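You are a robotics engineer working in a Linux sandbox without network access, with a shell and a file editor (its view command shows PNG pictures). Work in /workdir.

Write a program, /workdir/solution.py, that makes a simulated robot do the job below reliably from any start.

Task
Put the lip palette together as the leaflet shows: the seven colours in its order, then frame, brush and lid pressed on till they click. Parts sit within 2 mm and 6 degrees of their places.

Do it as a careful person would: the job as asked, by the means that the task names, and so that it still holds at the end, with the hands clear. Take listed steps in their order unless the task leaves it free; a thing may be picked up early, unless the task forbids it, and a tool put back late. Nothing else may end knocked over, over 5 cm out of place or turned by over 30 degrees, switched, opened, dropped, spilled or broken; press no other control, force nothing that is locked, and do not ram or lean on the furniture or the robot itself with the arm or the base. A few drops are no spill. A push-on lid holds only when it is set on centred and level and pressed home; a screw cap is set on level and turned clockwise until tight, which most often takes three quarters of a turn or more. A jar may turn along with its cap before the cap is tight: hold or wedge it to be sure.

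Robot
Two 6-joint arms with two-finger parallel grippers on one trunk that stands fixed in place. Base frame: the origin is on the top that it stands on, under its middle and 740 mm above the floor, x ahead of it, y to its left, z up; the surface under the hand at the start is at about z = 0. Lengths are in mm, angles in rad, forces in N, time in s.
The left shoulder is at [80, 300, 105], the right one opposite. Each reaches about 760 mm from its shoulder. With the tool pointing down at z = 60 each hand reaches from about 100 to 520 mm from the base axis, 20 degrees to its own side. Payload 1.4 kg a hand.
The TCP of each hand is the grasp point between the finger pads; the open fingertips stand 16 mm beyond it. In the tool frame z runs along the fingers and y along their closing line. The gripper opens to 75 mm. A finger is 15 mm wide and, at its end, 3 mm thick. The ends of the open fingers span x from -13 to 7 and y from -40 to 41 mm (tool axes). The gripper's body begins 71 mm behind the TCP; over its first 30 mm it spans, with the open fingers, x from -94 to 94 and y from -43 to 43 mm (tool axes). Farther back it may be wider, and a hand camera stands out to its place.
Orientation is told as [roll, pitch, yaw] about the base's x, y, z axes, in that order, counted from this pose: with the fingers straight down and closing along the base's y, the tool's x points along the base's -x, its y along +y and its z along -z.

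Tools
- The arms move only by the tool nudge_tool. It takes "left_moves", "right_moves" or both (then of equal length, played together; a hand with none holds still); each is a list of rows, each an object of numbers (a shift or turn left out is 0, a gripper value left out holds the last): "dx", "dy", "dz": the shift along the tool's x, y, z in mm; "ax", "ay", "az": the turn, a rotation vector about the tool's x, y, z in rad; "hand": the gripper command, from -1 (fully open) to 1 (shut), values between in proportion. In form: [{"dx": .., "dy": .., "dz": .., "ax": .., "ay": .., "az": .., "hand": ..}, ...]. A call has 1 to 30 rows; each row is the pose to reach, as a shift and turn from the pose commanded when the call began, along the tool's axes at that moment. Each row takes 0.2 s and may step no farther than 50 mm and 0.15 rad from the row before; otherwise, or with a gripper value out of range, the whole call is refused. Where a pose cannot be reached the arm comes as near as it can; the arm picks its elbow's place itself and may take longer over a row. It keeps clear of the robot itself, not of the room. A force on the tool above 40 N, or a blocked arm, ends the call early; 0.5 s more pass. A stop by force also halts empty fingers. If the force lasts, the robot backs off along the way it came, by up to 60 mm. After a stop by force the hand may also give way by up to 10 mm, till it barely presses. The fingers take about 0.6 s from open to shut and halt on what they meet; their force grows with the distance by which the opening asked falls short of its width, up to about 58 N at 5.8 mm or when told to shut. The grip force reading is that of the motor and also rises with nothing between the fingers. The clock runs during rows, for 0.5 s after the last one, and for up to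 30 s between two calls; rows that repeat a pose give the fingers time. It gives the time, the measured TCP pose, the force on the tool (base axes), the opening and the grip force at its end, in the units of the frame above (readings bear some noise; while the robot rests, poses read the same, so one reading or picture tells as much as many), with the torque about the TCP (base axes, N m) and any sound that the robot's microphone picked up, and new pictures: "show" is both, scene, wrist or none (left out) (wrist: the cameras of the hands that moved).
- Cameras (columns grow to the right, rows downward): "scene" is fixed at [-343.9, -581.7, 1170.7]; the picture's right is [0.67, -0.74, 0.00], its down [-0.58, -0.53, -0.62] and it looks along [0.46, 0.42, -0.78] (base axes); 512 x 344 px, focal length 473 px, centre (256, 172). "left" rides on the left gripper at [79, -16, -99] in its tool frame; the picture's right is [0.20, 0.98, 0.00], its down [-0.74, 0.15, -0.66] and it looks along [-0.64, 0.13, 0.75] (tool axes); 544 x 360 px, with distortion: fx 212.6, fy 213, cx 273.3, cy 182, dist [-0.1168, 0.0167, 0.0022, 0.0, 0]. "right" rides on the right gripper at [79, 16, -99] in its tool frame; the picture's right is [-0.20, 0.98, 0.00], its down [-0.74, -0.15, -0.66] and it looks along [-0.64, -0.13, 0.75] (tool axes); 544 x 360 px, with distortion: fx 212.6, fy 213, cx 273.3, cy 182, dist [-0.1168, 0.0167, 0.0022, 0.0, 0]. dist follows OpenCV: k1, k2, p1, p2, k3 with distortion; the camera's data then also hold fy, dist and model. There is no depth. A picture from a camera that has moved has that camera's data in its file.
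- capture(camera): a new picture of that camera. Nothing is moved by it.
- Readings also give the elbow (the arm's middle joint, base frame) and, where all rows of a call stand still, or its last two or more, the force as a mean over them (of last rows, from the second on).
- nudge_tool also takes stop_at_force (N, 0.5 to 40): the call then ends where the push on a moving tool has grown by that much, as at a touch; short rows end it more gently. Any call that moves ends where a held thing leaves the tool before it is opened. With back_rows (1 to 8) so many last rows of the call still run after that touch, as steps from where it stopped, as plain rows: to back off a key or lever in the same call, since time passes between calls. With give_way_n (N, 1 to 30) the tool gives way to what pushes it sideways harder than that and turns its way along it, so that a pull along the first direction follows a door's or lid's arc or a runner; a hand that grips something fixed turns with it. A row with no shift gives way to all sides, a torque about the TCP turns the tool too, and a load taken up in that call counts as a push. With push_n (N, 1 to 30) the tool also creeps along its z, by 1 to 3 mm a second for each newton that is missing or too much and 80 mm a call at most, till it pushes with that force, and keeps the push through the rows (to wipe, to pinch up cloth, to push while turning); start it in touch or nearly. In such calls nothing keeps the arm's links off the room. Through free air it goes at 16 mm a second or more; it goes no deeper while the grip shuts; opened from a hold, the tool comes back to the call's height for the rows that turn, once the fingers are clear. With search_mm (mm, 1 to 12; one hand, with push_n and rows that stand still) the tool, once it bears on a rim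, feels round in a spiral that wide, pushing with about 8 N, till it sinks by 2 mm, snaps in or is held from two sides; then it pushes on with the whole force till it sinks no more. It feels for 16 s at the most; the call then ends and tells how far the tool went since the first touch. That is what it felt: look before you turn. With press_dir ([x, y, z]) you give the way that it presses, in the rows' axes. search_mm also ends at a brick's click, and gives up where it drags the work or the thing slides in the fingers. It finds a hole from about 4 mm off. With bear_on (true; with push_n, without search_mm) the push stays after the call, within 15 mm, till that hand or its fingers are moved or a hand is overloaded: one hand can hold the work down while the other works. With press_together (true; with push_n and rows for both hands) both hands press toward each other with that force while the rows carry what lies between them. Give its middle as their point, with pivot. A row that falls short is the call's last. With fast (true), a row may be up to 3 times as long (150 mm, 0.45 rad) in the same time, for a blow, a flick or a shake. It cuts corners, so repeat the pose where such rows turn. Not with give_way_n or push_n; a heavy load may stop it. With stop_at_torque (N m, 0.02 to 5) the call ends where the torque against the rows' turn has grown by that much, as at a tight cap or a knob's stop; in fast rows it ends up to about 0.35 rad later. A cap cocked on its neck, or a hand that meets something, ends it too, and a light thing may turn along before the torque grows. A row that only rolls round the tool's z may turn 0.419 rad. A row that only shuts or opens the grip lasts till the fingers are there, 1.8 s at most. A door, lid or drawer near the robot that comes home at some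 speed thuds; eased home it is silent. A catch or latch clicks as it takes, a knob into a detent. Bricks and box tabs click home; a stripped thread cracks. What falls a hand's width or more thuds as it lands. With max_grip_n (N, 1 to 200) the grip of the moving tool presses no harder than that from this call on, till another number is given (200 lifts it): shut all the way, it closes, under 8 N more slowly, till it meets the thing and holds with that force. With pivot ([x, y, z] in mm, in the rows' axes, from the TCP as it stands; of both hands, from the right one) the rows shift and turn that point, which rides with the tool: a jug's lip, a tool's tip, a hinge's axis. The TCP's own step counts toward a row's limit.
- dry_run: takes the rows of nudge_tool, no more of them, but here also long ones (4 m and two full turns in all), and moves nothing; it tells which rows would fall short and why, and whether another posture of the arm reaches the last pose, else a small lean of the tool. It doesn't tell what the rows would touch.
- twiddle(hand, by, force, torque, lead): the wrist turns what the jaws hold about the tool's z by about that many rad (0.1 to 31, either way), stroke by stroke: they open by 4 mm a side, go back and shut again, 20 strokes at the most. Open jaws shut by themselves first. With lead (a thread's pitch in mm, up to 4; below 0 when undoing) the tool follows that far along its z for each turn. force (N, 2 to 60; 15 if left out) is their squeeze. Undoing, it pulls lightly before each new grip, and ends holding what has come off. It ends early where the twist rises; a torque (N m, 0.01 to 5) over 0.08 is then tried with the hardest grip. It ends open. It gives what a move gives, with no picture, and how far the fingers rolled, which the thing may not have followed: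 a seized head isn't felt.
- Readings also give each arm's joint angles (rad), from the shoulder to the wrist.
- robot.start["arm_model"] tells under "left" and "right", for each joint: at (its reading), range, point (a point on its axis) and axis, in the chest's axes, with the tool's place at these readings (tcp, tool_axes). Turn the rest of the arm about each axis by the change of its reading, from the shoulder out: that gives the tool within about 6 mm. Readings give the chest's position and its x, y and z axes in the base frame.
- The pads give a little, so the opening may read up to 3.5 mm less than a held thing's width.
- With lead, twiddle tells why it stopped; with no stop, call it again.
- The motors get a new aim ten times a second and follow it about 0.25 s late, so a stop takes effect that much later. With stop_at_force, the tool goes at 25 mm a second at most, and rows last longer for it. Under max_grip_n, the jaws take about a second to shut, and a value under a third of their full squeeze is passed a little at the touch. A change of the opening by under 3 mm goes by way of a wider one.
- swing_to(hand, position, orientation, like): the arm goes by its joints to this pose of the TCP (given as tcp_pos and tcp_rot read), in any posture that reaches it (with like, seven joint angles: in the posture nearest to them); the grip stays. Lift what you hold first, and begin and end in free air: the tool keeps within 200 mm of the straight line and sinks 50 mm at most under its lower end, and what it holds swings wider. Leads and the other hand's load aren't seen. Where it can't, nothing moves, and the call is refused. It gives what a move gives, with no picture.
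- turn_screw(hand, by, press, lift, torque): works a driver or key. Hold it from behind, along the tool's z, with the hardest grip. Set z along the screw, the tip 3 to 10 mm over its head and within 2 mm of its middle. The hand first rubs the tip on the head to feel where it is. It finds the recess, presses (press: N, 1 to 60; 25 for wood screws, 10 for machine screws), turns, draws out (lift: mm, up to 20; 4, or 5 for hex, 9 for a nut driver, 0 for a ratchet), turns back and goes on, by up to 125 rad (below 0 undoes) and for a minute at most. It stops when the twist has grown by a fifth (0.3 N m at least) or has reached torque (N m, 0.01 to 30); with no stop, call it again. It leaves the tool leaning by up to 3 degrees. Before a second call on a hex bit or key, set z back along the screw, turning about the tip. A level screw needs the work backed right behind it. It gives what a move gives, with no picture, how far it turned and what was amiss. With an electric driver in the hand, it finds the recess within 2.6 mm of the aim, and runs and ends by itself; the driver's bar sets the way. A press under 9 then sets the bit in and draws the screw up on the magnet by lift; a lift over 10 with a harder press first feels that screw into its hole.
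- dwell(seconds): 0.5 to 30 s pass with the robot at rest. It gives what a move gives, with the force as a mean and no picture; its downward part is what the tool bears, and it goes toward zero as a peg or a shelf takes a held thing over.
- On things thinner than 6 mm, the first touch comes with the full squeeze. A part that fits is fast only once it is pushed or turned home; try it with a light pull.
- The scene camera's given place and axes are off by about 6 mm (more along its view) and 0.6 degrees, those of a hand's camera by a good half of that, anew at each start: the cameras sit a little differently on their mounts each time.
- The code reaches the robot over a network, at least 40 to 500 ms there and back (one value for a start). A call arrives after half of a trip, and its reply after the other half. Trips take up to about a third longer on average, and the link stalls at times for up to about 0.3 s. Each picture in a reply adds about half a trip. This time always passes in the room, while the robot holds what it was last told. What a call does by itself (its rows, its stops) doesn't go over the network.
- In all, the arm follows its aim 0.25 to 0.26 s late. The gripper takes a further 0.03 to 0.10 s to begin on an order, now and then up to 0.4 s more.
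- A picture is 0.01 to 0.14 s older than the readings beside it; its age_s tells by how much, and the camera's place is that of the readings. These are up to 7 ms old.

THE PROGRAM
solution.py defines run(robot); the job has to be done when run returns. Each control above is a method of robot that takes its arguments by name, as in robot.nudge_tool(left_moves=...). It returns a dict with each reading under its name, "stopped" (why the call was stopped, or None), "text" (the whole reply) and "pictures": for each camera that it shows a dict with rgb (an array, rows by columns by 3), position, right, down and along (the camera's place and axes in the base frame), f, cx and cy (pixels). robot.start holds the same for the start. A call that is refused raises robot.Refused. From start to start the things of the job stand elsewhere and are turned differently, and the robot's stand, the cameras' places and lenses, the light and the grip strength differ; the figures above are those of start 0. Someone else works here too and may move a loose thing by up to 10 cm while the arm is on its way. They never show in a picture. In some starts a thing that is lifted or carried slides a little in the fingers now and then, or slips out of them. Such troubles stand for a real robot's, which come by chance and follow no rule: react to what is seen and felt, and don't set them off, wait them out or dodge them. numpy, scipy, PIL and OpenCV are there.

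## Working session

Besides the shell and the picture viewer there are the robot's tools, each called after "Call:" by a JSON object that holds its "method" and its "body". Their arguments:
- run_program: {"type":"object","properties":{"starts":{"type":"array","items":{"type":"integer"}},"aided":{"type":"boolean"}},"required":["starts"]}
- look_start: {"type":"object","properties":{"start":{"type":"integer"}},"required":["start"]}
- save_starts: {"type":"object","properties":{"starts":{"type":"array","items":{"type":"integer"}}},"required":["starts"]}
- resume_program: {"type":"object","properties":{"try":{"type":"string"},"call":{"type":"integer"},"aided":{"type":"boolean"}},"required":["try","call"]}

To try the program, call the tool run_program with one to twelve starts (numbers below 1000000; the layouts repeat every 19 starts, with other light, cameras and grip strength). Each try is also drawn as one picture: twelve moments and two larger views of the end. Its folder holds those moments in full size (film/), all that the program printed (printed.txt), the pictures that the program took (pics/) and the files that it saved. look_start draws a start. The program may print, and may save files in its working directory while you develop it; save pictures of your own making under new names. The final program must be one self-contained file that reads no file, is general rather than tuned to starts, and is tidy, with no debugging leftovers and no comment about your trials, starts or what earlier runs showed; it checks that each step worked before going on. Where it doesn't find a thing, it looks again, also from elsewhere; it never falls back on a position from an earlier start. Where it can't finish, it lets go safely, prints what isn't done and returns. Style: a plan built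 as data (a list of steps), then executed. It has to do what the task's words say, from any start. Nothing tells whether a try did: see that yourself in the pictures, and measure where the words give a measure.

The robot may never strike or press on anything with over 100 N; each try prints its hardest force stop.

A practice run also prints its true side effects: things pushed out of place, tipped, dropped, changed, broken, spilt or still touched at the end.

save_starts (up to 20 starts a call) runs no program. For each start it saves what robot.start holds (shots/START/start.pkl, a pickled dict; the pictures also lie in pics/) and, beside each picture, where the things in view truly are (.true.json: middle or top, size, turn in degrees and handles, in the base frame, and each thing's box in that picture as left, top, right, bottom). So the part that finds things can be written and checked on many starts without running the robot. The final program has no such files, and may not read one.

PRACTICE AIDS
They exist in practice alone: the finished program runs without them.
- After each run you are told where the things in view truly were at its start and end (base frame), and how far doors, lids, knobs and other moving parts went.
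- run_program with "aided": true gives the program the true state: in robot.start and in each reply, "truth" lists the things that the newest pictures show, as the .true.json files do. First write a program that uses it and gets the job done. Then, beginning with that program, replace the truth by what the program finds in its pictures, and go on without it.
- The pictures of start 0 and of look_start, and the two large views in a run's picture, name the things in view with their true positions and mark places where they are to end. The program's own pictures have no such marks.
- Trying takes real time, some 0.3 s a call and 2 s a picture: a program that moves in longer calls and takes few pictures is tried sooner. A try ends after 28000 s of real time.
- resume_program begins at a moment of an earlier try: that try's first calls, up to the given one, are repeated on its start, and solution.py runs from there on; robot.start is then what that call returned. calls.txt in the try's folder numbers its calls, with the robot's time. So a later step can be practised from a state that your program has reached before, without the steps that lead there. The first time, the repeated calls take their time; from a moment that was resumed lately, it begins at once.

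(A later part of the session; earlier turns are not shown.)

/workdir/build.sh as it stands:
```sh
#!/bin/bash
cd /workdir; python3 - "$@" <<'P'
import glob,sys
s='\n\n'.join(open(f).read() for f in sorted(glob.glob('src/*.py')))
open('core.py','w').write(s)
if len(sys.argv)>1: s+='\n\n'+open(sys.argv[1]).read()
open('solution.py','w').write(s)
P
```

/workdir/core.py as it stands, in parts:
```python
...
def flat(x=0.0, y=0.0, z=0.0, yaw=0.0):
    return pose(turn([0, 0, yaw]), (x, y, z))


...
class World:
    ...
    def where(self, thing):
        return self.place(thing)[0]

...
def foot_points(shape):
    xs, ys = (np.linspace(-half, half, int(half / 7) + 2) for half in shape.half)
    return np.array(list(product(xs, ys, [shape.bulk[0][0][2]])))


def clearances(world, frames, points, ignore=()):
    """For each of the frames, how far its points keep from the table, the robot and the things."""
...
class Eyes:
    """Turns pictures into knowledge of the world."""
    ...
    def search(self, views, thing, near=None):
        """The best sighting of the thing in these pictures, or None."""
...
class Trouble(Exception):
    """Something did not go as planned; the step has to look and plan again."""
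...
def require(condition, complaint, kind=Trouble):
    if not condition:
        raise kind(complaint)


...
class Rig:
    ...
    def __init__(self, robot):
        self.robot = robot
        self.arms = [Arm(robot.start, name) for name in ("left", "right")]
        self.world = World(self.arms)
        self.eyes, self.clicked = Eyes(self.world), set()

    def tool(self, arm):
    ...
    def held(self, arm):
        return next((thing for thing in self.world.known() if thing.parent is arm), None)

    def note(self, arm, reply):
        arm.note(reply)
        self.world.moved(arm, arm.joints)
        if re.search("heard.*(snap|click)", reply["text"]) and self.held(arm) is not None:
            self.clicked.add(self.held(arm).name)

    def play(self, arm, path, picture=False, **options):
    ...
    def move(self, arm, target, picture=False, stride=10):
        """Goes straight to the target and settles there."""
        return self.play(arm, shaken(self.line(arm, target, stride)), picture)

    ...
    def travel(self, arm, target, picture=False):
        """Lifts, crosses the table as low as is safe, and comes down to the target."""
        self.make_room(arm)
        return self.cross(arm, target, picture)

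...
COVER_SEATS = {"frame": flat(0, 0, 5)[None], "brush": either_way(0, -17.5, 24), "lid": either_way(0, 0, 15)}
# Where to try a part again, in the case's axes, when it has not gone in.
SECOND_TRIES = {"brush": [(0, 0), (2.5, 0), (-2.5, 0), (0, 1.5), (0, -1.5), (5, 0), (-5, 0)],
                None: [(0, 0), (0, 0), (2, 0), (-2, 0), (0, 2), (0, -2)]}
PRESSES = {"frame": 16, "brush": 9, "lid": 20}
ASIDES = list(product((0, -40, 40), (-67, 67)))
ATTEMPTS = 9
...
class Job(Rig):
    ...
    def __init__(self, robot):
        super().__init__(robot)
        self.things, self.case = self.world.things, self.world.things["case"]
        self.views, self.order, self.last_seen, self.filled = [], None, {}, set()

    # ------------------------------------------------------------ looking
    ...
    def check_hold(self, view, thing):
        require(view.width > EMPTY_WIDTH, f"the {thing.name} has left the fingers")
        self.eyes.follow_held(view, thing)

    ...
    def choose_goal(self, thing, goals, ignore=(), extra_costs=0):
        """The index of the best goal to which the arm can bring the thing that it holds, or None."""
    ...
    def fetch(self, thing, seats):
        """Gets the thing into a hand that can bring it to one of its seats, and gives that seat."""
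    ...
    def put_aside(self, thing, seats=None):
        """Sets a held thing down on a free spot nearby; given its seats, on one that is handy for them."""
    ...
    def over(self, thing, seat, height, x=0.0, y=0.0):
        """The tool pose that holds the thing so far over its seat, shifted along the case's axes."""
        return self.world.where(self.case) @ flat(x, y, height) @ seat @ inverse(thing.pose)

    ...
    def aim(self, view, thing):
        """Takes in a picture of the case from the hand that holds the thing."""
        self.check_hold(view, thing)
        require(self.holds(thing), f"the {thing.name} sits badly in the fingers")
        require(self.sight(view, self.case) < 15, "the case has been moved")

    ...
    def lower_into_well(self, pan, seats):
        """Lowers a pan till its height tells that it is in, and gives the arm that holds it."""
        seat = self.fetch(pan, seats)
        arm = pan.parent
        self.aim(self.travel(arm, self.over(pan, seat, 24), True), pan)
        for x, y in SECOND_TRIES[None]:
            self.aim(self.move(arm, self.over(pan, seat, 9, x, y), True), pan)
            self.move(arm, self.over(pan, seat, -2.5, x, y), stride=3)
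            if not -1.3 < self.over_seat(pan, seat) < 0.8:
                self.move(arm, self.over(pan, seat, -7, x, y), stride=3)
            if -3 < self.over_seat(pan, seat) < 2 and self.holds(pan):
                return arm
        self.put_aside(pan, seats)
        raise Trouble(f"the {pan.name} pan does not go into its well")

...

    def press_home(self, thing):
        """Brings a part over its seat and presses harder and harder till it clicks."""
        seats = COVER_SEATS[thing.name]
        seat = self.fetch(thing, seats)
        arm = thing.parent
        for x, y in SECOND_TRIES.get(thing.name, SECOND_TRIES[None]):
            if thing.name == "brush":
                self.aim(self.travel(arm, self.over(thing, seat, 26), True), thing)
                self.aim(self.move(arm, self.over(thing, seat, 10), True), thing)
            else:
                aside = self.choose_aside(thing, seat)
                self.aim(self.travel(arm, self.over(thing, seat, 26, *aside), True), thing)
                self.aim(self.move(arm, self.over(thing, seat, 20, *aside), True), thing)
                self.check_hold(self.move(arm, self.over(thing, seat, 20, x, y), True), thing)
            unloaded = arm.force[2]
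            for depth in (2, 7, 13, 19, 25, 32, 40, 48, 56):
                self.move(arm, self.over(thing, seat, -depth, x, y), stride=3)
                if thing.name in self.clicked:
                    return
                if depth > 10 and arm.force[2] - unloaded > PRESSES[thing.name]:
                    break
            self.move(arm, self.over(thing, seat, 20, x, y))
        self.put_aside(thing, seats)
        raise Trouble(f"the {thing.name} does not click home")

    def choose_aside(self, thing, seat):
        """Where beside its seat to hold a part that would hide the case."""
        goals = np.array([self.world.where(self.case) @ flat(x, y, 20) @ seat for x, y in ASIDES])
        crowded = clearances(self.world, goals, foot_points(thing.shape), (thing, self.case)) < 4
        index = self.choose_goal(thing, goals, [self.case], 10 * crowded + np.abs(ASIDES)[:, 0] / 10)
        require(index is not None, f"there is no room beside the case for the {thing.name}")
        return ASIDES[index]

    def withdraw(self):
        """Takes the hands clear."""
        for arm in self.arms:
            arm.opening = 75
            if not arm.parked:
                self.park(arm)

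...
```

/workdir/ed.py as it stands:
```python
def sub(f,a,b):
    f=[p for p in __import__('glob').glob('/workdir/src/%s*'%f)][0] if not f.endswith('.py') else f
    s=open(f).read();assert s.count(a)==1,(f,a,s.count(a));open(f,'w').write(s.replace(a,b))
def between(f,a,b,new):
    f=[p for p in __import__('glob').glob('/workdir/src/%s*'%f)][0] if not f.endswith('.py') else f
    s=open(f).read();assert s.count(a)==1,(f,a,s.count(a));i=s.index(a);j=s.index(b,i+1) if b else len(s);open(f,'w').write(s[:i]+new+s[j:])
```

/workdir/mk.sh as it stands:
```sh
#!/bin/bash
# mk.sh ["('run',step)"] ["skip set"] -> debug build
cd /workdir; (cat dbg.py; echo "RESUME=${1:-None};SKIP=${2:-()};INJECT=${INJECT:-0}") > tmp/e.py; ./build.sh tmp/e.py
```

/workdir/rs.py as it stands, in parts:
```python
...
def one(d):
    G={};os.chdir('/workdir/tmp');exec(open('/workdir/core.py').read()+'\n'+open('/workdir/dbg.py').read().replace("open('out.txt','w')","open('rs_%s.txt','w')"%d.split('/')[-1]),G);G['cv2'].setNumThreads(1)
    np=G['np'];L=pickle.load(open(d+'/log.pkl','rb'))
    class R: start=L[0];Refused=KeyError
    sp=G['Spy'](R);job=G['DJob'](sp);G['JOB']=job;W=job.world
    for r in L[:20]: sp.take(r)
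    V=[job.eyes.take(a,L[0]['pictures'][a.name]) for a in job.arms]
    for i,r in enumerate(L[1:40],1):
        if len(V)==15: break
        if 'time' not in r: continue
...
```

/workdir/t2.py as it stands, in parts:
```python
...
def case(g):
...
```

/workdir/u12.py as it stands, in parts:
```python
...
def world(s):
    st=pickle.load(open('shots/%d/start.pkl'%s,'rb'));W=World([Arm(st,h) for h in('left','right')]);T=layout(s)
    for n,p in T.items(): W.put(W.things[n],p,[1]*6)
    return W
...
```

```bash
cd /workdir && cp core.py tmp/core_rs.py && sed -i "s#open('/workdir/core.py')#open('/workdir/tmp/core_rs.py')#" rs.py && (python3 rs.py 024 025 026 027 028 > tmp/rs_all.txt 2>&1 &) ; cat > tmp/ed5.py <<'E'
from ed import *
sub('60','''        self.eyes, self.clicked = Eyes(self.world), set()
''','''        self.eyes = Eyes(self.world)
''')
sub('60','''        if re.search("heard.*(snap|click)", reply["text"]) and self.held(arm) is not None:
            self.clicked.add(self.held(arm).name)
''','')
sub('70','''self.views, self.order, self.last_seen, self.filled = [], None, {}, set()
''','''self.views, self.order, self.last_seen = [], None, {}
        self.filled, self.clicked = set(), set()

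    def note(self, arm, reply):
        """Also listens for the click of a part that is held over its seat."""
        super().note(arm, reply)
        thing = self.held(arm)
        if thing and thing.name in COVER_SEATS and self.case.pose is not None:
            seat = self.world.where(self.case) @ COVER_SEATS[thing.name][0]
            off = np.linalg.norm((self.world.where(thing) - seat)[:2, 3])
            if off < 8 and re.search("heard.*(snap|click)", reply["text"]):
                self.clicked.add(thing.name)
''')
between('70','# Where to try a part again','PRESSES','''# Where to try a part, in the case's axes, till it goes in.
TRIES = [(0, 0), (0, -2), (0, 2), (2.5, 0), (-2.5, 0)]
''')
sub('70','''        for x, y in SECOND_TRIES[None]:
''','''        for x, y in TRIES[:1] + TRIES:
''')
between('70','    def press_home','    def withdraw','''    def press_home(self, thing):
        """Takes aim from either side of the case in turn, and tries round that aim till the part clicks."""
        seats = COVER_SEATS[thing.name]
        seat, aside = self.fetch(thing, seats), (0, 0)
        for _ in range(2):
            heights = (26, 10)
            if thing.name != "brush":
                aside, heights = self.choose_aside(thing, seat, aside), (26, 20)
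            self.aim(self.travel(thing.parent, self.over(thing, seat, heights[0], *aside), True), thing)
            self.aim(self.move(thing.parent, self.over(thing, seat, heights[1], *aside), True), thing)
            if any(self.press(thing, seat, heights[1], x, y) for x, y in TRIES):
                return
        self.put_aside(thing, seats)
        raise Trouble(f"the {thing.name} does not click home")

    def press(self, thing, seat, height, x, y):
        """Comes down on the seat and presses harder and harder. Tells whether the part has clicked."""
        arm = thing.parent
        self.check_hold(self.move(arm, self.over(thing, seat, height, x, y), True), thing)
        unloaded = arm.force[2]
        for depth in (2, 7, 13, 19, 25, 32, 40, 48, 56):
            self.move(arm, self.over(thing, seat, -depth, x, y), stride=3)
            if thing.name in self.clicked:
                return True
            if depth > 10 and arm.force[2] - unloaded > PRESSES[thing.name]:
                break
        self.move(arm, self.over(thing, seat, height, x, y))
        return False

    def choose_aside(self, thing, seat, last):
        """Where beside its seat to hold a part that would hide the case; rather not on the last side."""
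        goals = np.array([self.world.where(self.case) @ flat(x, y, 20) @ seat for x, y in ASIDES])
        crowded = clearances(self.world, goals, foot_points(thing.shape), (thing, self.case)) < 4
        costs = 10 * crowded + np.abs(ASIDES[:, 0]) / 10 + 8 * (ASIDES[:, 1] == last[1])
        index = self.choose_goal(thing, goals, [self.case], costs)
        require(index is not None, f"there is no room beside the case for the {thing.name}")
        return ASIDES[index]

''')
sub('70','ASIDES = list(product((0, -40, 40), (-67, 67)))','ASIDES = np.array(list(product((0, -40, 40), (-67, 67))))')
E
python3 tmp/ed5.py; grep -n "clicked" src/*.py dbg.py
```

```text
src/70_job.py:29:        self.filled, self.clicked = set(), set()
src/70_job.py:39:                self.clicked.add(thing.name)
src/70_job.py:298:        if name not in self.clicked:
src/70_job.py:323:        """Comes down on the seat and presses harder and harder. Tells whether the part has clicked."""
src/70_job.py:329:            if thing.name in self.clicked:
src/70_job.py:359:            if thing is not None and (arm.width <= EMPTY_WIDTH or thing.name in self.clicked):
```

```bash
cd /workdir && sleep 570; cat tmp/rs_all.txt
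```

```text
024_start23 ["perm [0 1 2 3 4 5 6] margin 77 ['gol', 'bei'] own [ 0  6  5 11  6 -1  5]"] []
024_start20 ["perm [0 1 2 3 4 5 6] margin 73 ['red', 'bro'] own [ 8  7  4 19  5 -1  9]"] []
024_start24 ["perm [0 1 2 3 4 5 6] margin 43 ['bro', 'ora'] own [10  5  3  7  1 -1  4]"] []
024_start25 ["perm [0 1 2 3 4 5 6] margin 78 ['bei', 'ora'] own [11  5  4 13  1  7  1]"] []
024_start31 ["perm [0 1 2 3 4 5 6] margin 72 ['bei', 'ora'] own [2 2 2 3 0 3 1]"] []
024_start35 ["perm [0 1 2 3 4 5 6] margin 34 ['bei', 'bro'] own [ 2  3  6  1  4  1 -1]"] []
025_start26 ["perm [0 1 2 3 4 5 6] margin 142 ['gol', 'bei'] own [ 3  3  5 16  7  8  8]"] []
025_start27 ["perm [0 1 2 3 4 5 6] margin 156 ['red', 'bro'] own [ 6  0 37 15 23  6 24]"] ['second tray e2 q0.56']
025_start28 ["perm [0 1 2 3 4 5 6] margin 88 ['pur', 'red'] own [1 1 3 4 5 8 3]"] []
025_start29 ["perm [0 1 2 3 4 5 6] margin 172 ['bei', 'ora'] own [9 7 7 9 2 9 2]"] []
025_start30 ["perm [0 1 2 3 4 5 6] margin 62 ['bei', 'ora'] own [ 6  7 13  3  2  2  3]"] []
025_start32 ["perm [0 1 2 3 4 5 6] margin 79 ['bei', 'ora'] own [11 11  8  7  5  6  7]"] ['beige e3 q0.57']
025_start33 ["perm [0 1 2 3 4 5 6] margin 147 ['pur', 'bei'] own [ 1  2 17  8 11  5  2]"] []
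025_start34 ["perm [0 1 2 3 4 5 6] margin 96 ['bei', 'bro'] own [6 5 6 8 6 2 4]"] []
025_start36 ["perm [0 1 2 3 4 5 6] margin 69 ['gol', 'bei'] own [4 6 3 4 3 5 2]"] []
025_start37 ["perm [0 1 2 3 4 5 6] margin 145 ['bei', 'ora'] own [ 6  5  9 14  0  8  7]"] []
025_start54 ["perm [0 1 2 3 4 5 6] margin 33 ['bei', 'bro'] own [ 1  4  5  0  3  1 -1]"] []
026_start27 ["perm [0 1 2 3 4 5 6] margin 156 ['red', 'bro'] own [ 6  1 36 14 23  6 23]"] ['second tray e2 q0.54']
026_start28 ["perm [0 1 2 3 4 5 6] margin 89 ['pur', 'red'] own [1 1 3 7 5 8 3]"] []
026_start33 ["perm [0 1 2 3 4 5 6] margin 147 ['pur', 'bei'] own [ 1  2 17  8 10  6  2]"] []
026_start36 ["perm [0 1 2 3 4 5 6] margin 107 ['gol', 'bei'] own [6 6 4 5 2 5 2]"] []
027_start38 ["perm [0 1 2 3 4 5 6] margin 150 ['bei', 'ora'] own [10  4  3  4  8  1  7]"] []
027_start40 ["perm [0 1 2 3 4 5 6] margin 130 ['gol', 'bei'] own [15  3  4  4  5  6  2]"] []
```

```bash
cd /workdir && sleep 330; tail -n +24 tmp/rs_all.txt; pgrep -f rs.py | wc -l; ./mk.sh; python3 -c "import solution" ; rm -f out.txt
```

```text
027_start41 ["perm [0 1 2 3 4 5 6] margin 87 ['pur', 'bro'] own [ 0  7  5 14  3  3  7]"] []
027_start43 ["perm [0 1 2 3 4 5 6] margin 44 ['bro', 'ora'] own [ 6  7  4  7  1 -1  4]"] []
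027_start44 ["perm [0 1 2 3 4 5 6] margin 84 ['bei', 'ora'] own [9 6 5 9 2 8 2]"] []
027_start48 ["perm [0 1 2 3 4 5 6] margin 202 ['bei', 'ora'] own [ 9  7  6 11  4  7  2]"] []
028_start40 ["perm [0 1 2 3 4 5 6] margin 130 ['gol', 'bei'] own [14  2  4  4  5  5  2]"] []
028_start41 ["perm [0 1 2 3 4 5 6] margin 87 ['pur', 'bro'] own [ 0  6  6 14  3  3  7]"] []
028_start43 ["perm [0 1 2 3 4 5 6] margin 44 ['bro', 'ora'] own [ 7  6  4  8  1 -1  4]"] []
028_start44 ["perm [0 1 2 3 4 5 6] margin 84 ['bei', 'ora'] own [10  7  5  9  2  8  2]"] []
028_start48 ["perm [0 1 2 3 4 5 6] margin 173 ['bei', 'ora'] own [ 8  8  6 12  3  7  2]"] []
028_start57 ["perm [0 1 2 3 4 5 6] margin 130 ['bei', 'ora'] own [21 19 10 10  4 12 45]"] []
028_start58 ["perm [0 1 2 3 4 5 6] margin 108 ['red', 'bro'] own [ 5  3 11 10  5  3 12]"] []
028_start61 ["perm [0 1 2 3 4 5 6] margin 77 ['gol', 'bei'] own [ 2  3  7  6  6 -1  6]"] ['beige e0 q0.57']
028_start64 ["perm [0 1 2 6 4 5 3] margin 45 ['gol', 'bei'] own [ 2  6  4 10  8  7  9]"] ['gold e382 q0.77', 'beige e1 q0.53']
028_start69 ["perm [0 1 2 3 4 5 6] margin 70 ['bei', 'ora'] own [5 3 5 5 0 4 1]"] []
0
```

Call:
{"method": "run_program", "body": {"starts": [64,100,101,102,103,104,105,106,107,108,109,110], "aided": true}}

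```text
start 64: the program ran to its end; ended at 743 s after 186 calls; force stops 0; side effects: none; picture: runs/029_start64/film.png
truly, at the start (base frame, mm): palette case middle [233.0, -192.0, 5.0], turned -168.0 degrees; beige colour pan middle [284.0, -51.0, 7.0], turned -116.0 degrees; gold colour pan middle [201.0, 182.0, 7.0], turned 19.0 degrees; orange colour pan middle [415.0, 47.0, 12.0], turned -171.0 degrees; pink colour pan middle [309.0, 307.0, 7.0], turned -155.0 degrees; red colour pan middle [255.0, 63.0, 12.0], turned -137.0 degrees; purple colour pan middle [247.0, -108.0, 7.0], turned 158.0 degrees; brown colour pan middle [448.0, -121.0, 7.0], turned 37.0 degrees; palette frame middle [269.0, -395.0, 15.0], turned -90.0 degrees; lip brush middle [433.0, -395.0, 19.0], turned -90.0 degrees; clear palette lid middle [359.0, -395.0, 13.0], turned -90.0 degrees; cover tray middle [345.0, -395.0, 10.0], turned -90.0 degrees; refill tray middle [331.0, 121.0, 5.0], turned -102.0 degrees; palette leaflet middle [621.0, -139.0, 133.0], turned -88.0 degrees
truly, at the end (base frame, mm): palette case middle [233.0, -192.0, 5.0], turned -168.0 degrees; beige colour pan middle [314.0, -180.0, 12.0], turned -167.0 degrees; gold colour pan middle [287.0, -186.0, 12.0], turned 12.0 degrees; orange colour pan middle [261.0, -192.0, 12.0], turned -167.0 degrees; pink colour pan middle [234.0, -198.0, 12.0], turned -168.0 degrees; red colour pan middle [208.0, -203.0, 12.0], turned -168.0 degrees; purple colour pan middle [182.0, -209.0, 12.0], turned -168.0 degrees; brown colour pan middle [156.0, -215.0, 12.0], turned 13.0 degrees; palette frame middle [233.0, -192.0, 15.0], turned -168.0 degrees; lip brush middle [230.0, -175.0, 24.0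], turned -168.0 degrees; clear palette lid middle [233.0, -192.0, 24.0], turned 12.0 degrees; cover tray middle [345.0, -395.0, 10.0], turned -90.0 degrees
lay: the gold is not where it was
The palette is put together.

start 100: the program ran to its end; ended at 650 s after 162 calls; force stops 0; side effects: none; picture: runs/029_start100/film.png
truly, at the start (base frame, mm): palette case middle [356.0, -8.0, 5.0], turned 63.0 degrees; beige colour pan middle [383.0, 170.0, 12.0], turned 152.0 degrees; gold colour pan middle [316.0, 297.0, 12.0], turned -79.0 degrees; orange colour pan middle [212.0, 320.0, 7.0], turned -130.0 degrees; pink colour pan middle [433.0, 172.0, 12.0], turned -70.0 degrees; red colour pan middle [417.0, 295.0, 12.0], turned 173.0 degrees; purple colour pan middle [459.0, 249.0, 12.0], turned 84.0 degrees; brown colour pan middle [175.0, 248.0, 7.0], turned 5.0 degrees; palette frame middle [286.0, -306.0, 15.0], turned -91.0 degrees; lip brush middle [450.0, -310.0, 19.0], turned -91.0 degrees; clear palette lid middle [376.0, -308.0, 13.0], turned -91.0 degrees; cover tray middle [362.0, -308.0, 10.0], turned -91.0 degrees; refill tray middle [358.0, 247.0, 5.0], turned -85.0 degrees; palette leaflet middle [603.0, -38.0, 133.0], turned -89.0 degrees
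truly, at the end (base frame, mm): palette case middle [356.0, -8.0, 5.0], turned 63.0 degrees; orange colour pan middle [338.0, -29.0, 12.0], turned 62.0 degrees; pink colour pan middle [350.0, -5.0, 12.0], turned -117.0 degrees; red colour pan middle [363.0, 19.0, 12.0], turned -117.0 degrees; purple colour pan middle [375.0, 43.0, 12.0], turned 63.0 degrees; brown colour pan middle [387.0, 67.0, 12.0], turned 63.0 degrees; palette frame middle [356.0, -8.0, 15.0], turned 63.0 degrees; lip brush middle [372.0, -16.0, 24.0], turned -117.0 degrees; clear palette lid middle [356.0, -8.0, 24.0], turned -117.0 degrees; cover tray middle [362.0, -308.0, 10.0], turned -91.0 degrees; refill tray middle [358.0, 247.0, 5.0], turned -85.0 degrees
lay: the red has been moved
The palette is put together.

start 101: the program ran to its end; ended at 755 s after 189 calls; force stops 0; side effects: none; picture: runs/029_start101/film.png
truly, at the start (base frame, mm): palette case middle [318.0, -115.0, 5.0], turned 96.0 degrees; beige colour pan middle [227.0, 327.0, 7.0], turned -9.0 degrees; gold colour pan middle [409.0, -28.0, 7.0], turned 83.0 degrees; orange colour pan middle [165.0, 94.0, 7.0], turned -79.0 degrees; pink colour pan middle [250.0, 161.0, 12.0], turned -108.0 degrees; red colour pan middle [424.0, 242.0, 12.0], turned -125.0 degrees; purple colour pan middle [443.0, 80.0, 12.0], turned -97.0 degrees; brown colour pan middle [366.0, 183.0, 12.0], turned -117.0 degrees; palette frame middle [193.0, -110.0, 10.0], turned 112.0 degrees; lip brush middle [431.0, -384.0, 19.0], turned -96.0 degrees; clear palette lid middle [358.0, -376.0, 13.0], turned -96.0 degrees; cover tray middle [344.0, -375.0, 10.0], turned -96.0 degrees; refill tray middle [348.0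, 184.0, 5.0], turned -90.0 degrees; palette leaflet middle [613.0, -84.0, 133.0], turned -94.0 degrees
truly, at the end (base frame, mm): palette case middle [317.0, -115.0, 5.0], turned 96.0 degrees; beige colour pan middle [319.0, -196.0, 12.0], turned 95.0 degrees; gold colour pan middle [316.0, -170.0, 12.0], turned 96.0 degrees; orange colour pan middle [314.0, -143.0, 12.0], turned -84.0 degrees; pink colour pan middle [311.0, -116.0, 12.0], turned -84.0 degrees; red colour pan middle [308.0, -89.0, 12.0], turned 96.0 degrees; purple colour pan middle [306.0, -63.0, 12.0], turned -84.0 degrees; brown colour pan middle [304.0, -36.0, 12.0], turned 96.0 degrees; palette frame middle [317.0, -115.0, 15.0], turned 96.0 degrees; lip brush middle [335.0, -114.0, 24.0], turned -84.0 degrees; clear palette lid middle [317.0, -115.0, 24.0], turned -84.0 degrees; cover tray middle [344.0, -375.0, 10.0], turned -96.0 degrees; refill tray middle [348.0, 184.0, 5.0], turned -90.0 degrees
The palette is put together.

start 102: the program ran to its end; ended at 700 s after 180 calls; force stops 0; side effects: none; picture: runs/029_start102/film.png
truly, at the start (base frame, mm): palette case middle [233.0, -192.0, 5.0], turned -168.0 degrees; beige colour pan middle [284.0, -51.0, 7.0], turned -116.0 degrees; gold colour pan middle [201.0, 182.0, 7.0], turned 19.0 degrees; orange colour pan middle [415.0, 47.0, 12.0], turned -171.0 degrees; pink colour pan middle [309.0, 307.0, 7.0], turned -155.0 degrees; red colour pan middle [255.0, 63.0, 12.0], turned -137.0 degrees; purple colour pan middle [247.0, -108.0, 7.0], turned 158.0 degrees; brown colour pan middle [448.0, -121.0, 7.0], turned 37.0 degrees; palette frame middle [269.0, -395.0, 15.0], turned -90.0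 degrees; lip brush middle [433.0, -395.0, 19.0], turned -90.0 degrees; clear palette lid middle [359.0, -395.0, 13.0], turned -90.0 degrees; cover tray middle [345.0, -395.0, 10.0], turned -90.0 degrees; refill tray middle [331.0, 121.0, 5.0], turned -102.0 degrees; palette leaflet middle [621.0, -139.0, 133.0], turned -88.0 degrees
truly, at the end (base frame, mm): palette case middle [233.0, -192.0, 5.0], turned -168.0 degrees; beige colour pan middle [314.0, -180.0, 12.0], turned -167.0 degrees; gold colour pan middle [287.0, -186.0, 12.0], turned 13.0 degrees; orange colour pan middle [261.0, -192.0, 12.0], turned -167.0 degrees; pink colour pan middle [234.0, -198.0, 12.0], turned -167.0 degrees; red colour pan middle [208.0, -204.0, 12.0], turned -167.0 degrees; purple colour pan middle [182.0, -210.0, 12.0], turned -167.0 degrees; brown colour pan middle [155.0, -215.0, 12.0], turned 13.0 degrees; palette frame middle [233.0, -192.0, 15.0], turned -167.0 degrees; lip brush middle [229.0, -174.0, 24.0], turned -167.0 degrees; clear palette lid middle [233.0, -192.0, 24.0], turned 12.0 degrees; cover tray middle [345.0, -395.0, 10.0], turned -90.0 degrees
lay: the gold is not where it was
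The palette is put together.

start 103: the program ran to its end; ended at 693 s after 187 calls; force stops 0; side effects: none; picture: runs/029_start103/film.png
truly, at the start (base frame, mm): palette case middle [173.0, -1.0, 5.0], turned -137.0 degrees; beige colour pan middle [331.0, -118.0, 7.0], turned 58.0 degrees; gold colour pan middle [432.0, 171.0, 12.0], turned -169.0 degrees; orange colour pan middle [320.0, 214.0, 12.0], turned 37.0 degrees; pink colour pan middle [369.0, -47.0, 7.0], turned -114.0 degrees; red colour pan middle [171.0, 141.0, 7.0], turned 24.0 degrees; purple colour pan middle [365.0, 389.0, 7.0], turned -88.0 degrees; brown colour pan middle [163.0, 206.0, 7.0], turned -112.0 degrees; palette frame middle [272.0, -288.0, 15.0], turned -89.0 degrees; lip brush middle [435.0, -285.0, 19.0], turned -89.0 degrees; clear palette lid middle [362.0, -286.0, 13.0], turned -89.0 degrees; refill tray middle [354.0, 252.0, 5.0], turned -88.0 degrees; cover tray middle [348.0, -286.0, 10.0], turned -89.0 degrees; palette leaflet middle [597.0, -29.0, 133.0], turned -89.0 degrees
truly, at the end (base frame, mm): palette case middle [173.0, -1.0, 5.0], turned -137.0 degrees; beige colour pan middle [236.0, 50.0, 12.0], turned 43.0 degrees; gold colour pan middle [216.0, 31.0, 12.0], turned 44.0 degrees; orange colour pan middle [197.0, 13.0, 12.0], turned -137.0 degrees; pink colour pan middle [177.0, -6.0, 12.0], turned -137.0 degrees; red colour pan middle [157.0, -24.0, 12.0], turned 43.0 degrees; purple colour pan middle [138.0, -43.0, 12.0], turned -137.0 degrees; brown colour pan middle [118.0, -62.0, 12.0], turned -137.0 degrees; palette frame middle [173.0, -1.0, 15.0], turned -137.0 degrees; lip brush middle [161.0, 12.0, 24.0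], turned -136.0 degrees; clear palette lid middle [173.0, -1.0, 24.0], turned -137.0 degrees; cover tray middle [348.0, -286.0, 10.0], turned -89.0 degrees; refill tray middle [354.0, 252.0, 5.0], turned -88.0 degrees
The palette is put together.

start 104: the program ran to its end; ended at 679 s after 182 calls; force stops 0; side effects: none; picture: runs/029_start104/film.png
truly, at the start (base frame, mm): palette case middle [177.0, 8.0, 5.0], turned -20.0 degrees; beige colour pan middle [150.0, 195.0, 7.0], turned 159.0 degrees; gold colour pan middle [273.0, 274.0, 12.0], turned -54.0 degrees; orange colour pan middle [385.0, 188.0, 12.0], turned -63.0 degrees; pink colour pan middle [372.0, 272.0, 12.0], turned -95.0 degrees; purple colour pan middle [135.0, 460.0, 7.0], turned -76.0 degrees; brown colour pan middle [237.0, 129.0, 7.0], turned 147.0 degrees; palette frame middle [228.0, -218.0, 15.0], turned -96.0 degrees; lip brush middle [391.0, -234.0, 19.0], turned -96.0 degrees; clear palette lid middle [318.0, -227.0, 13.0], turned -96.0 degrees; refill tray middle [295.0, 285.0, 5.0], turned -90.0 degrees; cover tray middle [304.0, -225.0, 10.0], turned -96.0 degrees; palette leaflet middle [560.0, -27.0, 133.0], turned -93.0 degrees
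truly, at the end (base frame, mm): palette case middle [177.0, 7.0, 5.0], turned -20.0 degrees; beige colour pan middle [103.0, 41.0, 12.0], turned 160.0 degrees; gold colour pan middle [129.0, 32.0, 12.0], turned -20.0 degrees; orange colour pan middle [153.0, 22.0, 12.0], turned -20.0 degrees; pink colour pan middle [179.0, 13.0, 12.0], turned 160.0 degrees; red colour pan middle [205.0, 4.0, 12.0], turned 160.0 degrees; purple colour pan middle [230.0, -6.0, 12.0], turned 160.0 degrees; brown colour pan middle [255.0, -15.0, 12.0], turned 160.0 degrees; palette frame middle [177.0, 7.0, 15.0], turned -20.0 degrees; lip brush middle [171.0, -10.0, 24.0], turned 160.0 degrees; clear palette lid middle [177.0, 7.0, 24.0], turned 160.0 degrees; refill tray middle [295.0, 285.0, 5.0], turned -90.0 degrees; cover tray middle [304.0, -225.0, 10.0], turned -96.0 degrees
The palette is put together.

start 105: the program ran to its end; ended at 625 s after 172 calls; force stops 0; side effects: none; picture: runs/029_start105/film.png
truly, at the start (base frame, mm): palette case middle [186.0, 22.0, 5.0], turned -90.0 degrees; beige colour pan middle [392.0, 346.0, 12.0], turned 39.0 degrees; gold colour pan middle [398.0, 29.0, 7.0], turned 13.0 degrees; orange colour pan middle [268.0, 448.0, 7.0], turned 36.0 degrees; pink colour pan middle [277.0, -26.0, 7.0], turned 127.0 degrees; red colour pan middle [256.0, 108.0, 7.0], turned -139.0 degrees; purple colour pan middle [307.0, 39.0, 7.0], turned 171.0 degrees; brown colour pan middle [341.0, 243.0, 12.0], turned 87.0 degrees; palette frame middle [221.0, -255.0, 15.0], turned -97.0 degrees; lip brush middle [383.0, -275.0, 19.0], turned -97.0 degrees; clear palette lid middle [310.0, -266.0, 13.0], turned -97.0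 degrees; refill tray middle [295.0, 285.0, 5.0], turned -90.0 degrees; cover tray middle [296.0, -264.0, 10.0], turned -97.0 degrees; palette leaflet middle [565.0, 63.0, 133.0], turned -92.0 degrees
truly, at the end (base frame, mm): palette case middle [185.0, 22.0, 5.0], turned -90.0 degrees; beige colour pan middle [191.0, 103.0, 12.0], turned -90.0 degrees; gold colour pan middle [191.0, 75.0, 12.0], turned -90.0 degrees; orange colour pan middle [191.0, 49.0, 12.0], turned -90.0 degrees; pink colour pan middle [191.0, 21.0, 12.0], turned 90.0 degrees; red colour pan middle [191.0, -5.0, 12.0], turned 90.0 degrees; purple colour pan middle [191.0, -32.0, 12.0], turned 90.0 degrees; brown colour pan middle [191.0, -59.0, 12.0], turned -90.0 degrees; palette frame middle [185.0, 22.0, 15.0], turned -90.0 degrees; lip brush middle [167.0, 22.0, 24.0], turned -90.0 degrees; clear palette lid middle [185.0, 22.0, 24.0], turned -90.0 degrees; refill tray middle [295.0, 285.0, 5.0], turned -90.0 degrees; cover tray middle [296.0, -264.0, 10.0], turned -97.0 degrees
lay: the pink has been moved
The palette is put together.

start 106: the program ran to its end; ended at 687 s after 172 calls; force stops 0; side effects: none; picture: runs/029_start106/film.png
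truly, at the start (base frame, mm): palette case middle [278.0, -66.0, 5.0], turned -112.0 degrees; gold colour pan middle [173.0, 127.0, 7.0], turned 173.0 degrees; orange colour pan middle [170.0, -144.0, 7.0], turned -109.0 degrees; pink colour pan middle [406.0, -133.0, 7.0], turned -69.0 degrees; red colour pan middle [180.0, 57.0, 7.0], turned 174.0 degrees; purple colour pan middle [385.0, 266.0, 12.0], turned 113.0 degrees; brown colour pan middle [257.0, 262.0, 12.0], turned -7.0 degrees; palette frame middle [231.0, -326.0, 15.0], turned -88.0 degrees; lip brush middle [394.0, -319.0, 19.0], turned -88.0 degrees; clear palette lid middle [320.0, -322.0, 13.0], turned -88.0 degrees; cover tray middle [306.0, -323.0, 10.0], turned -88.0 degrees; refill tray middle [295.0, 235.0, 5.0], turned -78.0 degrees; palette leaflet middle [550.0, -30.0, 133.0], turned -90.0 degrees
truly, at the end (base frame, mm): palette case middle [277.0, -66.0, 5.0], turned -112.0 degrees; pink colour pan middle [282.0, -68.0, 12.0], turned -112.0 degrees; red colour pan middle [273.0, -93.0, 12.0], turned -112.0 degrees; purple colour pan middle [263.0, -118.0, 12.0], turned 68.0 degrees; brown colour pan middle [253.0, -143.0, 12.0], turned -112.0 degrees; palette frame middle [277.0, -66.0, 15.0], turned -112.0 degrees; lip brush middle [261.0, -59.0, 24.0], turned -111.0 degrees; clear palette lid middle [277.0, -66.0, 24.0], turned 68.0 degrees; cover tray middle [306.0, -323.0, 10.0], turned -88.0 degrees; refill tray middle [295.0, 235.0, 5.0], turned -78.0 degrees
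press_on: the lid has been moved
press_on: the fingers did not get down round the lid
The palette is put together.

start 107: the program ran to its end; ended at 745 s after 195 calls; force stops 0; side effects: none; picture: runs/029_start107/film.png
truly, at the start (base frame, mm): palette case middle [331.0, -48.0, 5.0], turned 171.0 degrees; beige colour pan middle [427.0, 339.0, 12.0], turned 34.0 degrees; gold colour pan middle [371.0, 252.0, 12.0], turned 23.0 degrees; orange colour pan middle [134.0, 295.0, 7.0], turned 22.0 degrees; pink colour pan middle [146.0, 192.0, 7.0], turned -8.0 degrees; red colour pan middle [265.0, 283.0, 12.0], turned 168.0 degrees; purple colour pan middle [185.0, 63.0, 7.0], turned -64.0 degrees; brown colour pan middle [367.0, 301.0, 12.0], turned 9.0 degrees; palette frame middle [276.0, -280.0, 15.0], turned -91.0 degrees; lip brush middle [440.0, -282.0, 19.0], turned -91.0 degrees; clear palette lid middle [366.0, -281.0, 13.0], turned -91.0 degrees; refill tray middle [353.0, 260.0, 5.0], turned -94.0 degrees; cover tray middle [352.0, -281.0, 10.0], turned -91.0 degrees; palette leaflet middle [609.0, -40.0, 133.0], turned -88.0 degrees
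truly, at the end (base frame, mm): palette case middle [331.0, -48.0, 5.0], turned 171.0 degrees; beige colour pan middle [411.0, -66.0, 12.0], turned -9.0 degrees; gold colour pan middle [384.0, -62.0, 12.0], turned -9.0 degrees; orange colour pan middle [357.0, -58.0, 12.0], turned -9.0 degrees; pink colour pan middle [330.0, -54.0, 12.0], turned -9.0 degrees; red colour pan middle [304.0, -50.0, 12.0], turned 171.0 degrees; purple colour pan middle [277.0, -46.0, 12.0], turned 171.0 degrees; brown colour pan middle [251.0, -42.0, 12.0], turned -9.0 degrees; palette frame middle [331.0, -48.0, 15.0], turned 171.0 degrees; lip brush middle [334.0, -31.0, 24.0], turned 172.0 degrees; clear palette lid middle [331.0, -48.0, 24.0], turned 171.0 degrees; cover tray middle [352.0, -281.0, 10.0], turned -91.0 degrees; refill tray middle [353.0, 260.0, 5.0], turned -94.0 degrees
lay: the beige has been moved
lay: the fingers did not get down round the orange
The palette is put together.

start 108: the program ran to its end; ended at 648 s after 166 calls; force stops 0; side effects: none; picture: runs/029_start108/film.png
truly, at the start (base frame, mm): palette case middle [224.0, -82.0, 5.0], turned -5.0 degrees; beige colour pan middle [428.0, 193.0, 12.0], turned 44.0 degrees; gold colour pan middle [253.0, 276.0, 7.0], turned -152.0 degrees; orange colour pan middle [189.0, 160.0, 7.0], turned 50.0 degrees; pink colour pan middle [286.0, 332.0, 7.0], turned -95.0 degrees; red colour pan middle [422.0, 133.0, 12.0], turned 78.0 degrees; purple colour pan middle [330.0, 217.0, 12.0], turned 95.0 degrees; brown colour pan middle [420.0, -226.0, 7.0], turned 5.0 degrees; palette frame middle [221.0, -196.0, 10.0], turned -163.0 degrees; lip brush middle [383.0, -406.0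, 19.0], turned -84.0 degrees; clear palette lid middle [310.0, -413.0, 13.0], turned -84.0 degrees; cover tray middle [296.0, -415.0, 10.0], turned -84.0 degrees; refill tray middle [345.0, 135.0, 5.0], turned -90.0 degrees; palette leaflet middle [615.0, -129.0, 133.0], turned -90.0 degrees
truly, at the end (base frame, mm): palette case middle [224.0, -82.0, 5.0], turned -5.0 degrees; beige colour pan middle [144.0, -70.0, 12.0], turned -5.0 degrees; gold colour pan middle [171.0, -72.0, 12.0], turned 175.0 degrees; orange colour pan middle [198.0, -74.0, 12.0], turned -5.0 degrees; pink colour pan middle [225.0, -77.0, 12.0], turned 175.0 degrees; red colour pan middle [252.0, -79.0, 12.0], turned -5.0 degrees; purple colour pan middle [279.0, -81.0, 12.0], turned 175.0 degrees; brown colour pan middle [305.0, -84.0, 12.0], turned -5.0 degrees; palette frame middle [224.0, -82.0, 15.0], turned -5.0 degrees; lip brush middle [223.0, -100.0, 24.0], turned -5.0 degrees; clear palette lid middle [224.0, -82.0, 24.0], turned -5.0 degrees; cover tray middle [296.0, -415.0, 10.0], turned -84.0 degrees
The palette is put together.

start 109: the program ran to its end; ended at 665 s after 156 calls; force stops 0; side effects: none; picture: runs/029_start109/film.png
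truly, at the start (base frame, mm): palette case middle [366.0, 33.0, 5.0], turned -14.0 degrees; beige colour pan middle [425.0, 378.0, 7.0], turned 114.0 degrees; gold colour pan middle [321.0, 218.0, 12.0], turned 94.0 degrees; orange colour pan middle [460.0, -115.0, 7.0], turned -168.0 degrees; pink colour pan middle [380.0, -59.0, 7.0], turned -61.0 degrees; red colour pan middle [231.0, 13.0, 7.0], turned 178.0 degrees; purple colour pan middle [179.0, 377.0, 7.0], turned 128.0 degrees; brown colour pan middle [227.0, -52.0, 7.0], turned -39.0 degrees; palette frame middle [277.0, -272.0, 15.0], turned -91.0 degrees; lip brush middle [440.0, -275.0, 19.0], turned -91.0 degrees; clear palette lid middle [367.0, -274.0, 13.0], turned -91.0 degrees; cover tray middle [353.0, -273.0, 10.0], turned -91.0 degrees; refill tray middle [345.0, 235.0, 5.0], turned -90.0 degrees; palette leaflet middle [592.0, -64.0, 133.0], turned -90.0 degrees
truly, at the end (base frame, mm): palette case middle [366.0, 33.0, 5.0], turned -14.0 degrees; beige colour pan middle [289.0, 59.0, 12.0], turned -14.0 degrees; gold colour pan middle [316.0, 52.0, 12.0], turned -14.0 degrees; orange colour pan middle [342.0, 45.0, 12.0], turned 165.0 degrees; pink colour pan middle [368.0, 39.0, 12.0], turned -14.0 degrees; red colour pan middle [394.0, 32.0, 12.0], turned 166.0 degrees; purple colour pan middle [420.0, 26.0, 12.0], turned -14.0 degrees; brown colour pan middle [447.0, 19.0, 12.0], turned -14.0 degrees; palette frame middle [366.0, 33.0, 15.0], turned -14.0 degrees; lip brush middle [362.0, 16.0, 24.0], turned 166.0 degrees; clear palette lid middle [366.0, 33.0, 24.0], turned 166.0 degrees; cover tray middle [353.0, -273.0, 10.0], turned -91.0 degrees; refill tray middle [345.0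, 235.0, 5.0], turned -90.0 degrees
The palette is put together.

start 110: the program ran to its end; ended at 766 s after 184 calls; force stops 0; side effects: none; picture: runs/029_start110/film.png
truly, at the start (base frame, mm): palette case middle [283.0, 96.0, 5.0], turned -165.0 degrees; beige colour pan middle [135.0, 78.0, 7.0], turned 79.0 degrees; gold colour pan middle [257.0, 275.0, 12.0], turned 8.0 degrees; orange colour pan middle [347.0, 484.0, 7.0], turned -143.0 degrees; pink colour pan middle [241.0, -58.0, 7.0], turned 70.0 degrees; red colour pan middle [202.0, 282.0, 12.0], turned -34.0 degrees; purple colour pan middle [293.0, 348.0, 12.0], turned -7.0 degrees; brown colour pan middle [179.0, -59.0, 7.0], turned 177.0 degrees; palette frame middle [225.0, -243.0, 15.0], turned -91.0 degrees; lip brush middle [389.0, -245.0, 19.0], turned -91.0 degrees; clear palette lid middle [315.0, -244.0, 13.0], turned -91.0 degrees; refill tray middle [295.0, 285.0, 5.0], turned -90.0 degrees; cover tray middle [301.0, -244.0, 10.0], turned -91.0 degrees; palette leaflet middle [569.0, -64.0, 133.0], turned -89.0 degrees
truly, at the end (base frame, mm): palette case middle [284.0, 95.0, 5.0], turned -166.0 degrees; beige colour pan middle [363.0, 109.0, 12.0], turned 14.0 degrees; gold colour pan middle [338.0, 103.0, 12.0], turned 14.0 degrees; orange colour pan middle [311.0, 96.0, 12.0], turned -166.0 degrees; pink colour pan middle [285.0, 89.0, 12.0], turned -166.0 degrees; red colour pan middle [259.0, 83.0, 12.0], turned 14.0 degrees; purple colour pan middle [233.0, 76.0, 12.0], turned 15.0 degrees; brown colour pan middle [207.0, 70.0, 12.0], turned 14.0 degrees; palette frame middle [284.0, 95.0, 15.0], turned -166.0 degrees; lip brush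 middle [279.0, 113.0, 24.0], turned -166.0 degrees; clear palette lid middle [284.0, 95.0, 24.0], turned -166.0 degrees; refill tray middle [295.0, 285.0, 5.0], turned -90.0 degrees; cover tray middle [301.0, -244.0, 10.0], turned -91.0 degrees
lay: the orange has been moved
The palette is put together.
```

```bash
cd /workdir; cp -r src tmp/src_ctx8b; python3 sm.py 029 | cut -c1-420
```

```text
029_start100 [0] [1] 
  [2@21] lean0.12 -0.8 -0.8 [3] -1.4 -1.6 [4] lean0.24 -0.3 -0.3 [5] -1.7 -1.8 [6] ADOPT-red@73 
    74 >> lay: the red has been moved
    slid@83(-0.5,-1.2,0.) -0.1 -0.1 [7] lean0.12 -1.1 -1.1 [8] -1.2 -1.2 
  [9@112] [10] snap@129/0 [11] snap@141/0 [12] snap@157/8 [13] 
    162 >> The palette is put together.
    end t1162
029_start101 [0] [1] 
  [2@19] relay@27 lean0.12 slid@46(-0.8,0.7,-0.) 0.2 0.2 [3] slid@57(1.,0.8,-0.) -0.5 -0.5 [4] -1.4 -1.4 [5] lean0.24 -0.9 -0.9 [6] lean0.12 -1.3 -1.4 [7] lean0.12 -0.2 -0.2 [8] lean0.12 0.0 0.0 
  [9@120] [10] slid@129(0.2,0.2,-0.2) snap@140/-1 [11] snap@152/0 [12] slid@160(-0.6,-0.7,0.2) snap@184/17 [13] 
    189 >> The palette is put together.
    end t1333
029_start102 [0] [1] 
  [2@19] -0.4 -0.4 [3] 
    32 >> lay: the gold is not where it was
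    ADOPT-gold@37 lean0.36 -0.8 -0.8 [4] lean0.24 -0.8 -0.8 [5] relay@72 -0.8 -0.8 [6] slid@102(-0.4,-1.3,0.) slid@103(-0.1,-0.8,-0.) 0.1 0.1 [7] -0.3 -0.3 [8] lean0.12 -0.3 -0.3 
  [9@131] [10] lean0.12 snap@145/3 [11] snap@159/2 [12] slid@171(0.1,1.1,-0.5) slid@172(-0.1,-1.,0.3) snap@175/12 [13] 
    180 >> The palette is put together.
    end t1267
029_start103 [0] [1] 
  [2@21] -1.0 -1.0 [3] lean0.12 -0.2 -0.2 [4] -0.8 -0.8 [5] -0.9 -0.9 [6] -1.1 -1.1 [7] lean0.12 -0.6 -0.6 [8] -0.1 -0.1 
  [9@130] [10] snap@147/1 [11] snap@163/3 [12] snap@182/12 [13] 
    187 >> The palette is put together.
    end t1165
029_start104 [0] [1] 
  [2@19] lean0.12 slid@28(1.3,0.9,0.1) -0.6 -0.6 [3] lean0.36 0.4 0.4 [4] lean0.12 0.9 0.1 [5] -0.1 -0.1 [6] lean0.12 0.1 0.1 [7] -0.1 -0.1 [8] -0.7 -0.7 
  [9@117] [10] lean0.12 slid@135(-0.7,0.4,-0.3) snap@141/0 [11] snap@157/3 [12] snap@177/11 [13] 
    182 >> The palette is put together.
    end t1157
029_start105 [0] [1] 
  [2@19] lean0.12 -0.4 -0.4 [3] lean0.12 slid@38(0.6,0.5,-0.) 0.6 0.6 [4] -0.2 -0.2 [5] ADOPT-pink@59 
    61 >> lay: the pink has been moved
    slid@70(-0.6,-0.5,-0.) -1.6 -1.7 [6] -0.7 -0.7 [7] 0.1 0.1 [8] 0.6 0.6 
  [9@119] [10] snap@136/-0 [11] snap@150/3 [12] snap@167/9 pop@169/-0 [13] 
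    172 >> The palette is put together.
    end t1144
029_start106 [0] [1] 
  [2@19] -0.3 -0.3 [3] slid@44(0.8,0.5,-0.1) 1.1 1.2 [4] -1.3 -1.3 [5] slid@70(-0.7,-0.6,-0.) -1.2 -1.2 [6] -0.9 -0.9 [7] lean0.12 -0.6 -0.6 [8] lean0.24 -0.5 -0.5 
  [9@114] [10] snap@133/2 [11] snap@145/3 [12] ADOPT-lid@149 
    150 >> press_on: the lid has been moved
    
    153 >> press_on: the fingers did not get down round the lid
    slid@162(0.5,-1.1,-2.9) slid@163(0.,3.,-1.9) slid@164(-0.3,-4.,3.1) snap@167/7 [13] 
    172 >> The palette is put together.
    end t1218
029_start107 [0] [1] 
  [2@21] lean0.36 ADOPT-beige@23 
    24 >> lay: the beige has been moved
    lean0.36 -0.5 -0.5 [3] lean0.24 0.3 0.3 [4] lean0.60 
    53 >> lay: the fingers did not get down round the orange
    lean0.48 slid@71(-4.2,2.4,0.1) relay@71 slid@86(-0.6,-0.8,0.1) -1.2 -1.2 [5] lean0.12 -0.5 -0.5 [6] lean0.12 -0.2 -0.2 [7] -0.8 -0.8 [8] slid@139(0.8,0.7,-0.1) -0.7 -0.7 
  [9@144] [10] snap@159/0 [11] !cas@164 slid@168(0.9,0.7,0.5) snap@173/1 [12] !cas@182 slid@185(0.,1.,0.2) slid@186(0.1,-0.8,-0.4) snap@190/9 [13] 
    195 >> The palette is put together.
    end t1289
029_start108 [0] [1] 
  [2@19] 0.0 0.0 [3] lean0.12 relay@41 -1.0 -1.0 [4] -1.3 -1.3 [5] 0.0 0.0 [6] -0.5 -0.5 [7] slid@98(-0.7,0.7,-0.) -1.0 -1.0 [8] -0.2 -0.2 
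  [9@117] [10] lean0.24 slid@126(0.4,0.2,-0.1) snap@131/2 [11] slid@140(-0.1,0.8,-0.6) snap@144/3 [12] snap@161/14 [13] 
    166 >> The palette is put together.
    end t1139
029_start109 [0] [1] 
  [2@21] -0.3 -0.3 [3] slid@42(-0.3,-0.9,-0.1) 0.6 0.6 [4] lean0.36 0.6 0.6 [5] lean0.12 0.1 0.1 [6] lean0.12 -0.5 -0.5 [7] lean0.12 -0.8 -0.8 [8] lean0.24 -0.3 -0.3 
  [9@105] [10] slid@117(0.1,-2.8,1.4) snap@119/2 [11] lean0.12 snap@133/2 [12] lean0.12 slid@144(-0.4,-3.7,2.8) snap@151/10 [13] 
    156 >> The palette is put together.
    end t1176
029_start110 [0] [1] 
  [2@19] lean0.36 -1.8 -1.8 [3] -0.3 -0.3 [4] ADOPT-orange@54 
    55 >> lay: the orange has been moved
    relay@62 -0.4 -0.4 [5] -0.3 -0.3 [6] lean0.36 -0.6 -0.6 [7] -1.0 -1.0 [8] -0.9 -0.9 
  [9@129] [10] lean0.12 snap@147/2 [11] lean0.24 snap@161/1 [12] lean0.12 snap@179/10 [13] 
    184 >> The palette is put together.
    end t1295
029_start64 [0] [1] 
  [2@19] -1.0 -1.0 [3] 
    32 >> lay: the gold is not where it was
    ADOPT-gold@37 lean0.36 -1.4 -1.4 [4] lean0.24 -1.4 -1.8 [5] slid@74(1.6,0.8,-0.1) relay@74 -2.0 -2.2 [6] 1.2 0.9 [7] -0.3 -0.3 [8] lean0.12 -0.2 -0.2 
  [9@136] [10] lean0.12 snap@150/2 [11] snap@164/3 [12] slid@176(0.,1.2,-0.6) slid@177(-0.3,-3.4,1.9) snap@181/15 [13] 
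    186 >> The palette is put together.
    end t1286
```

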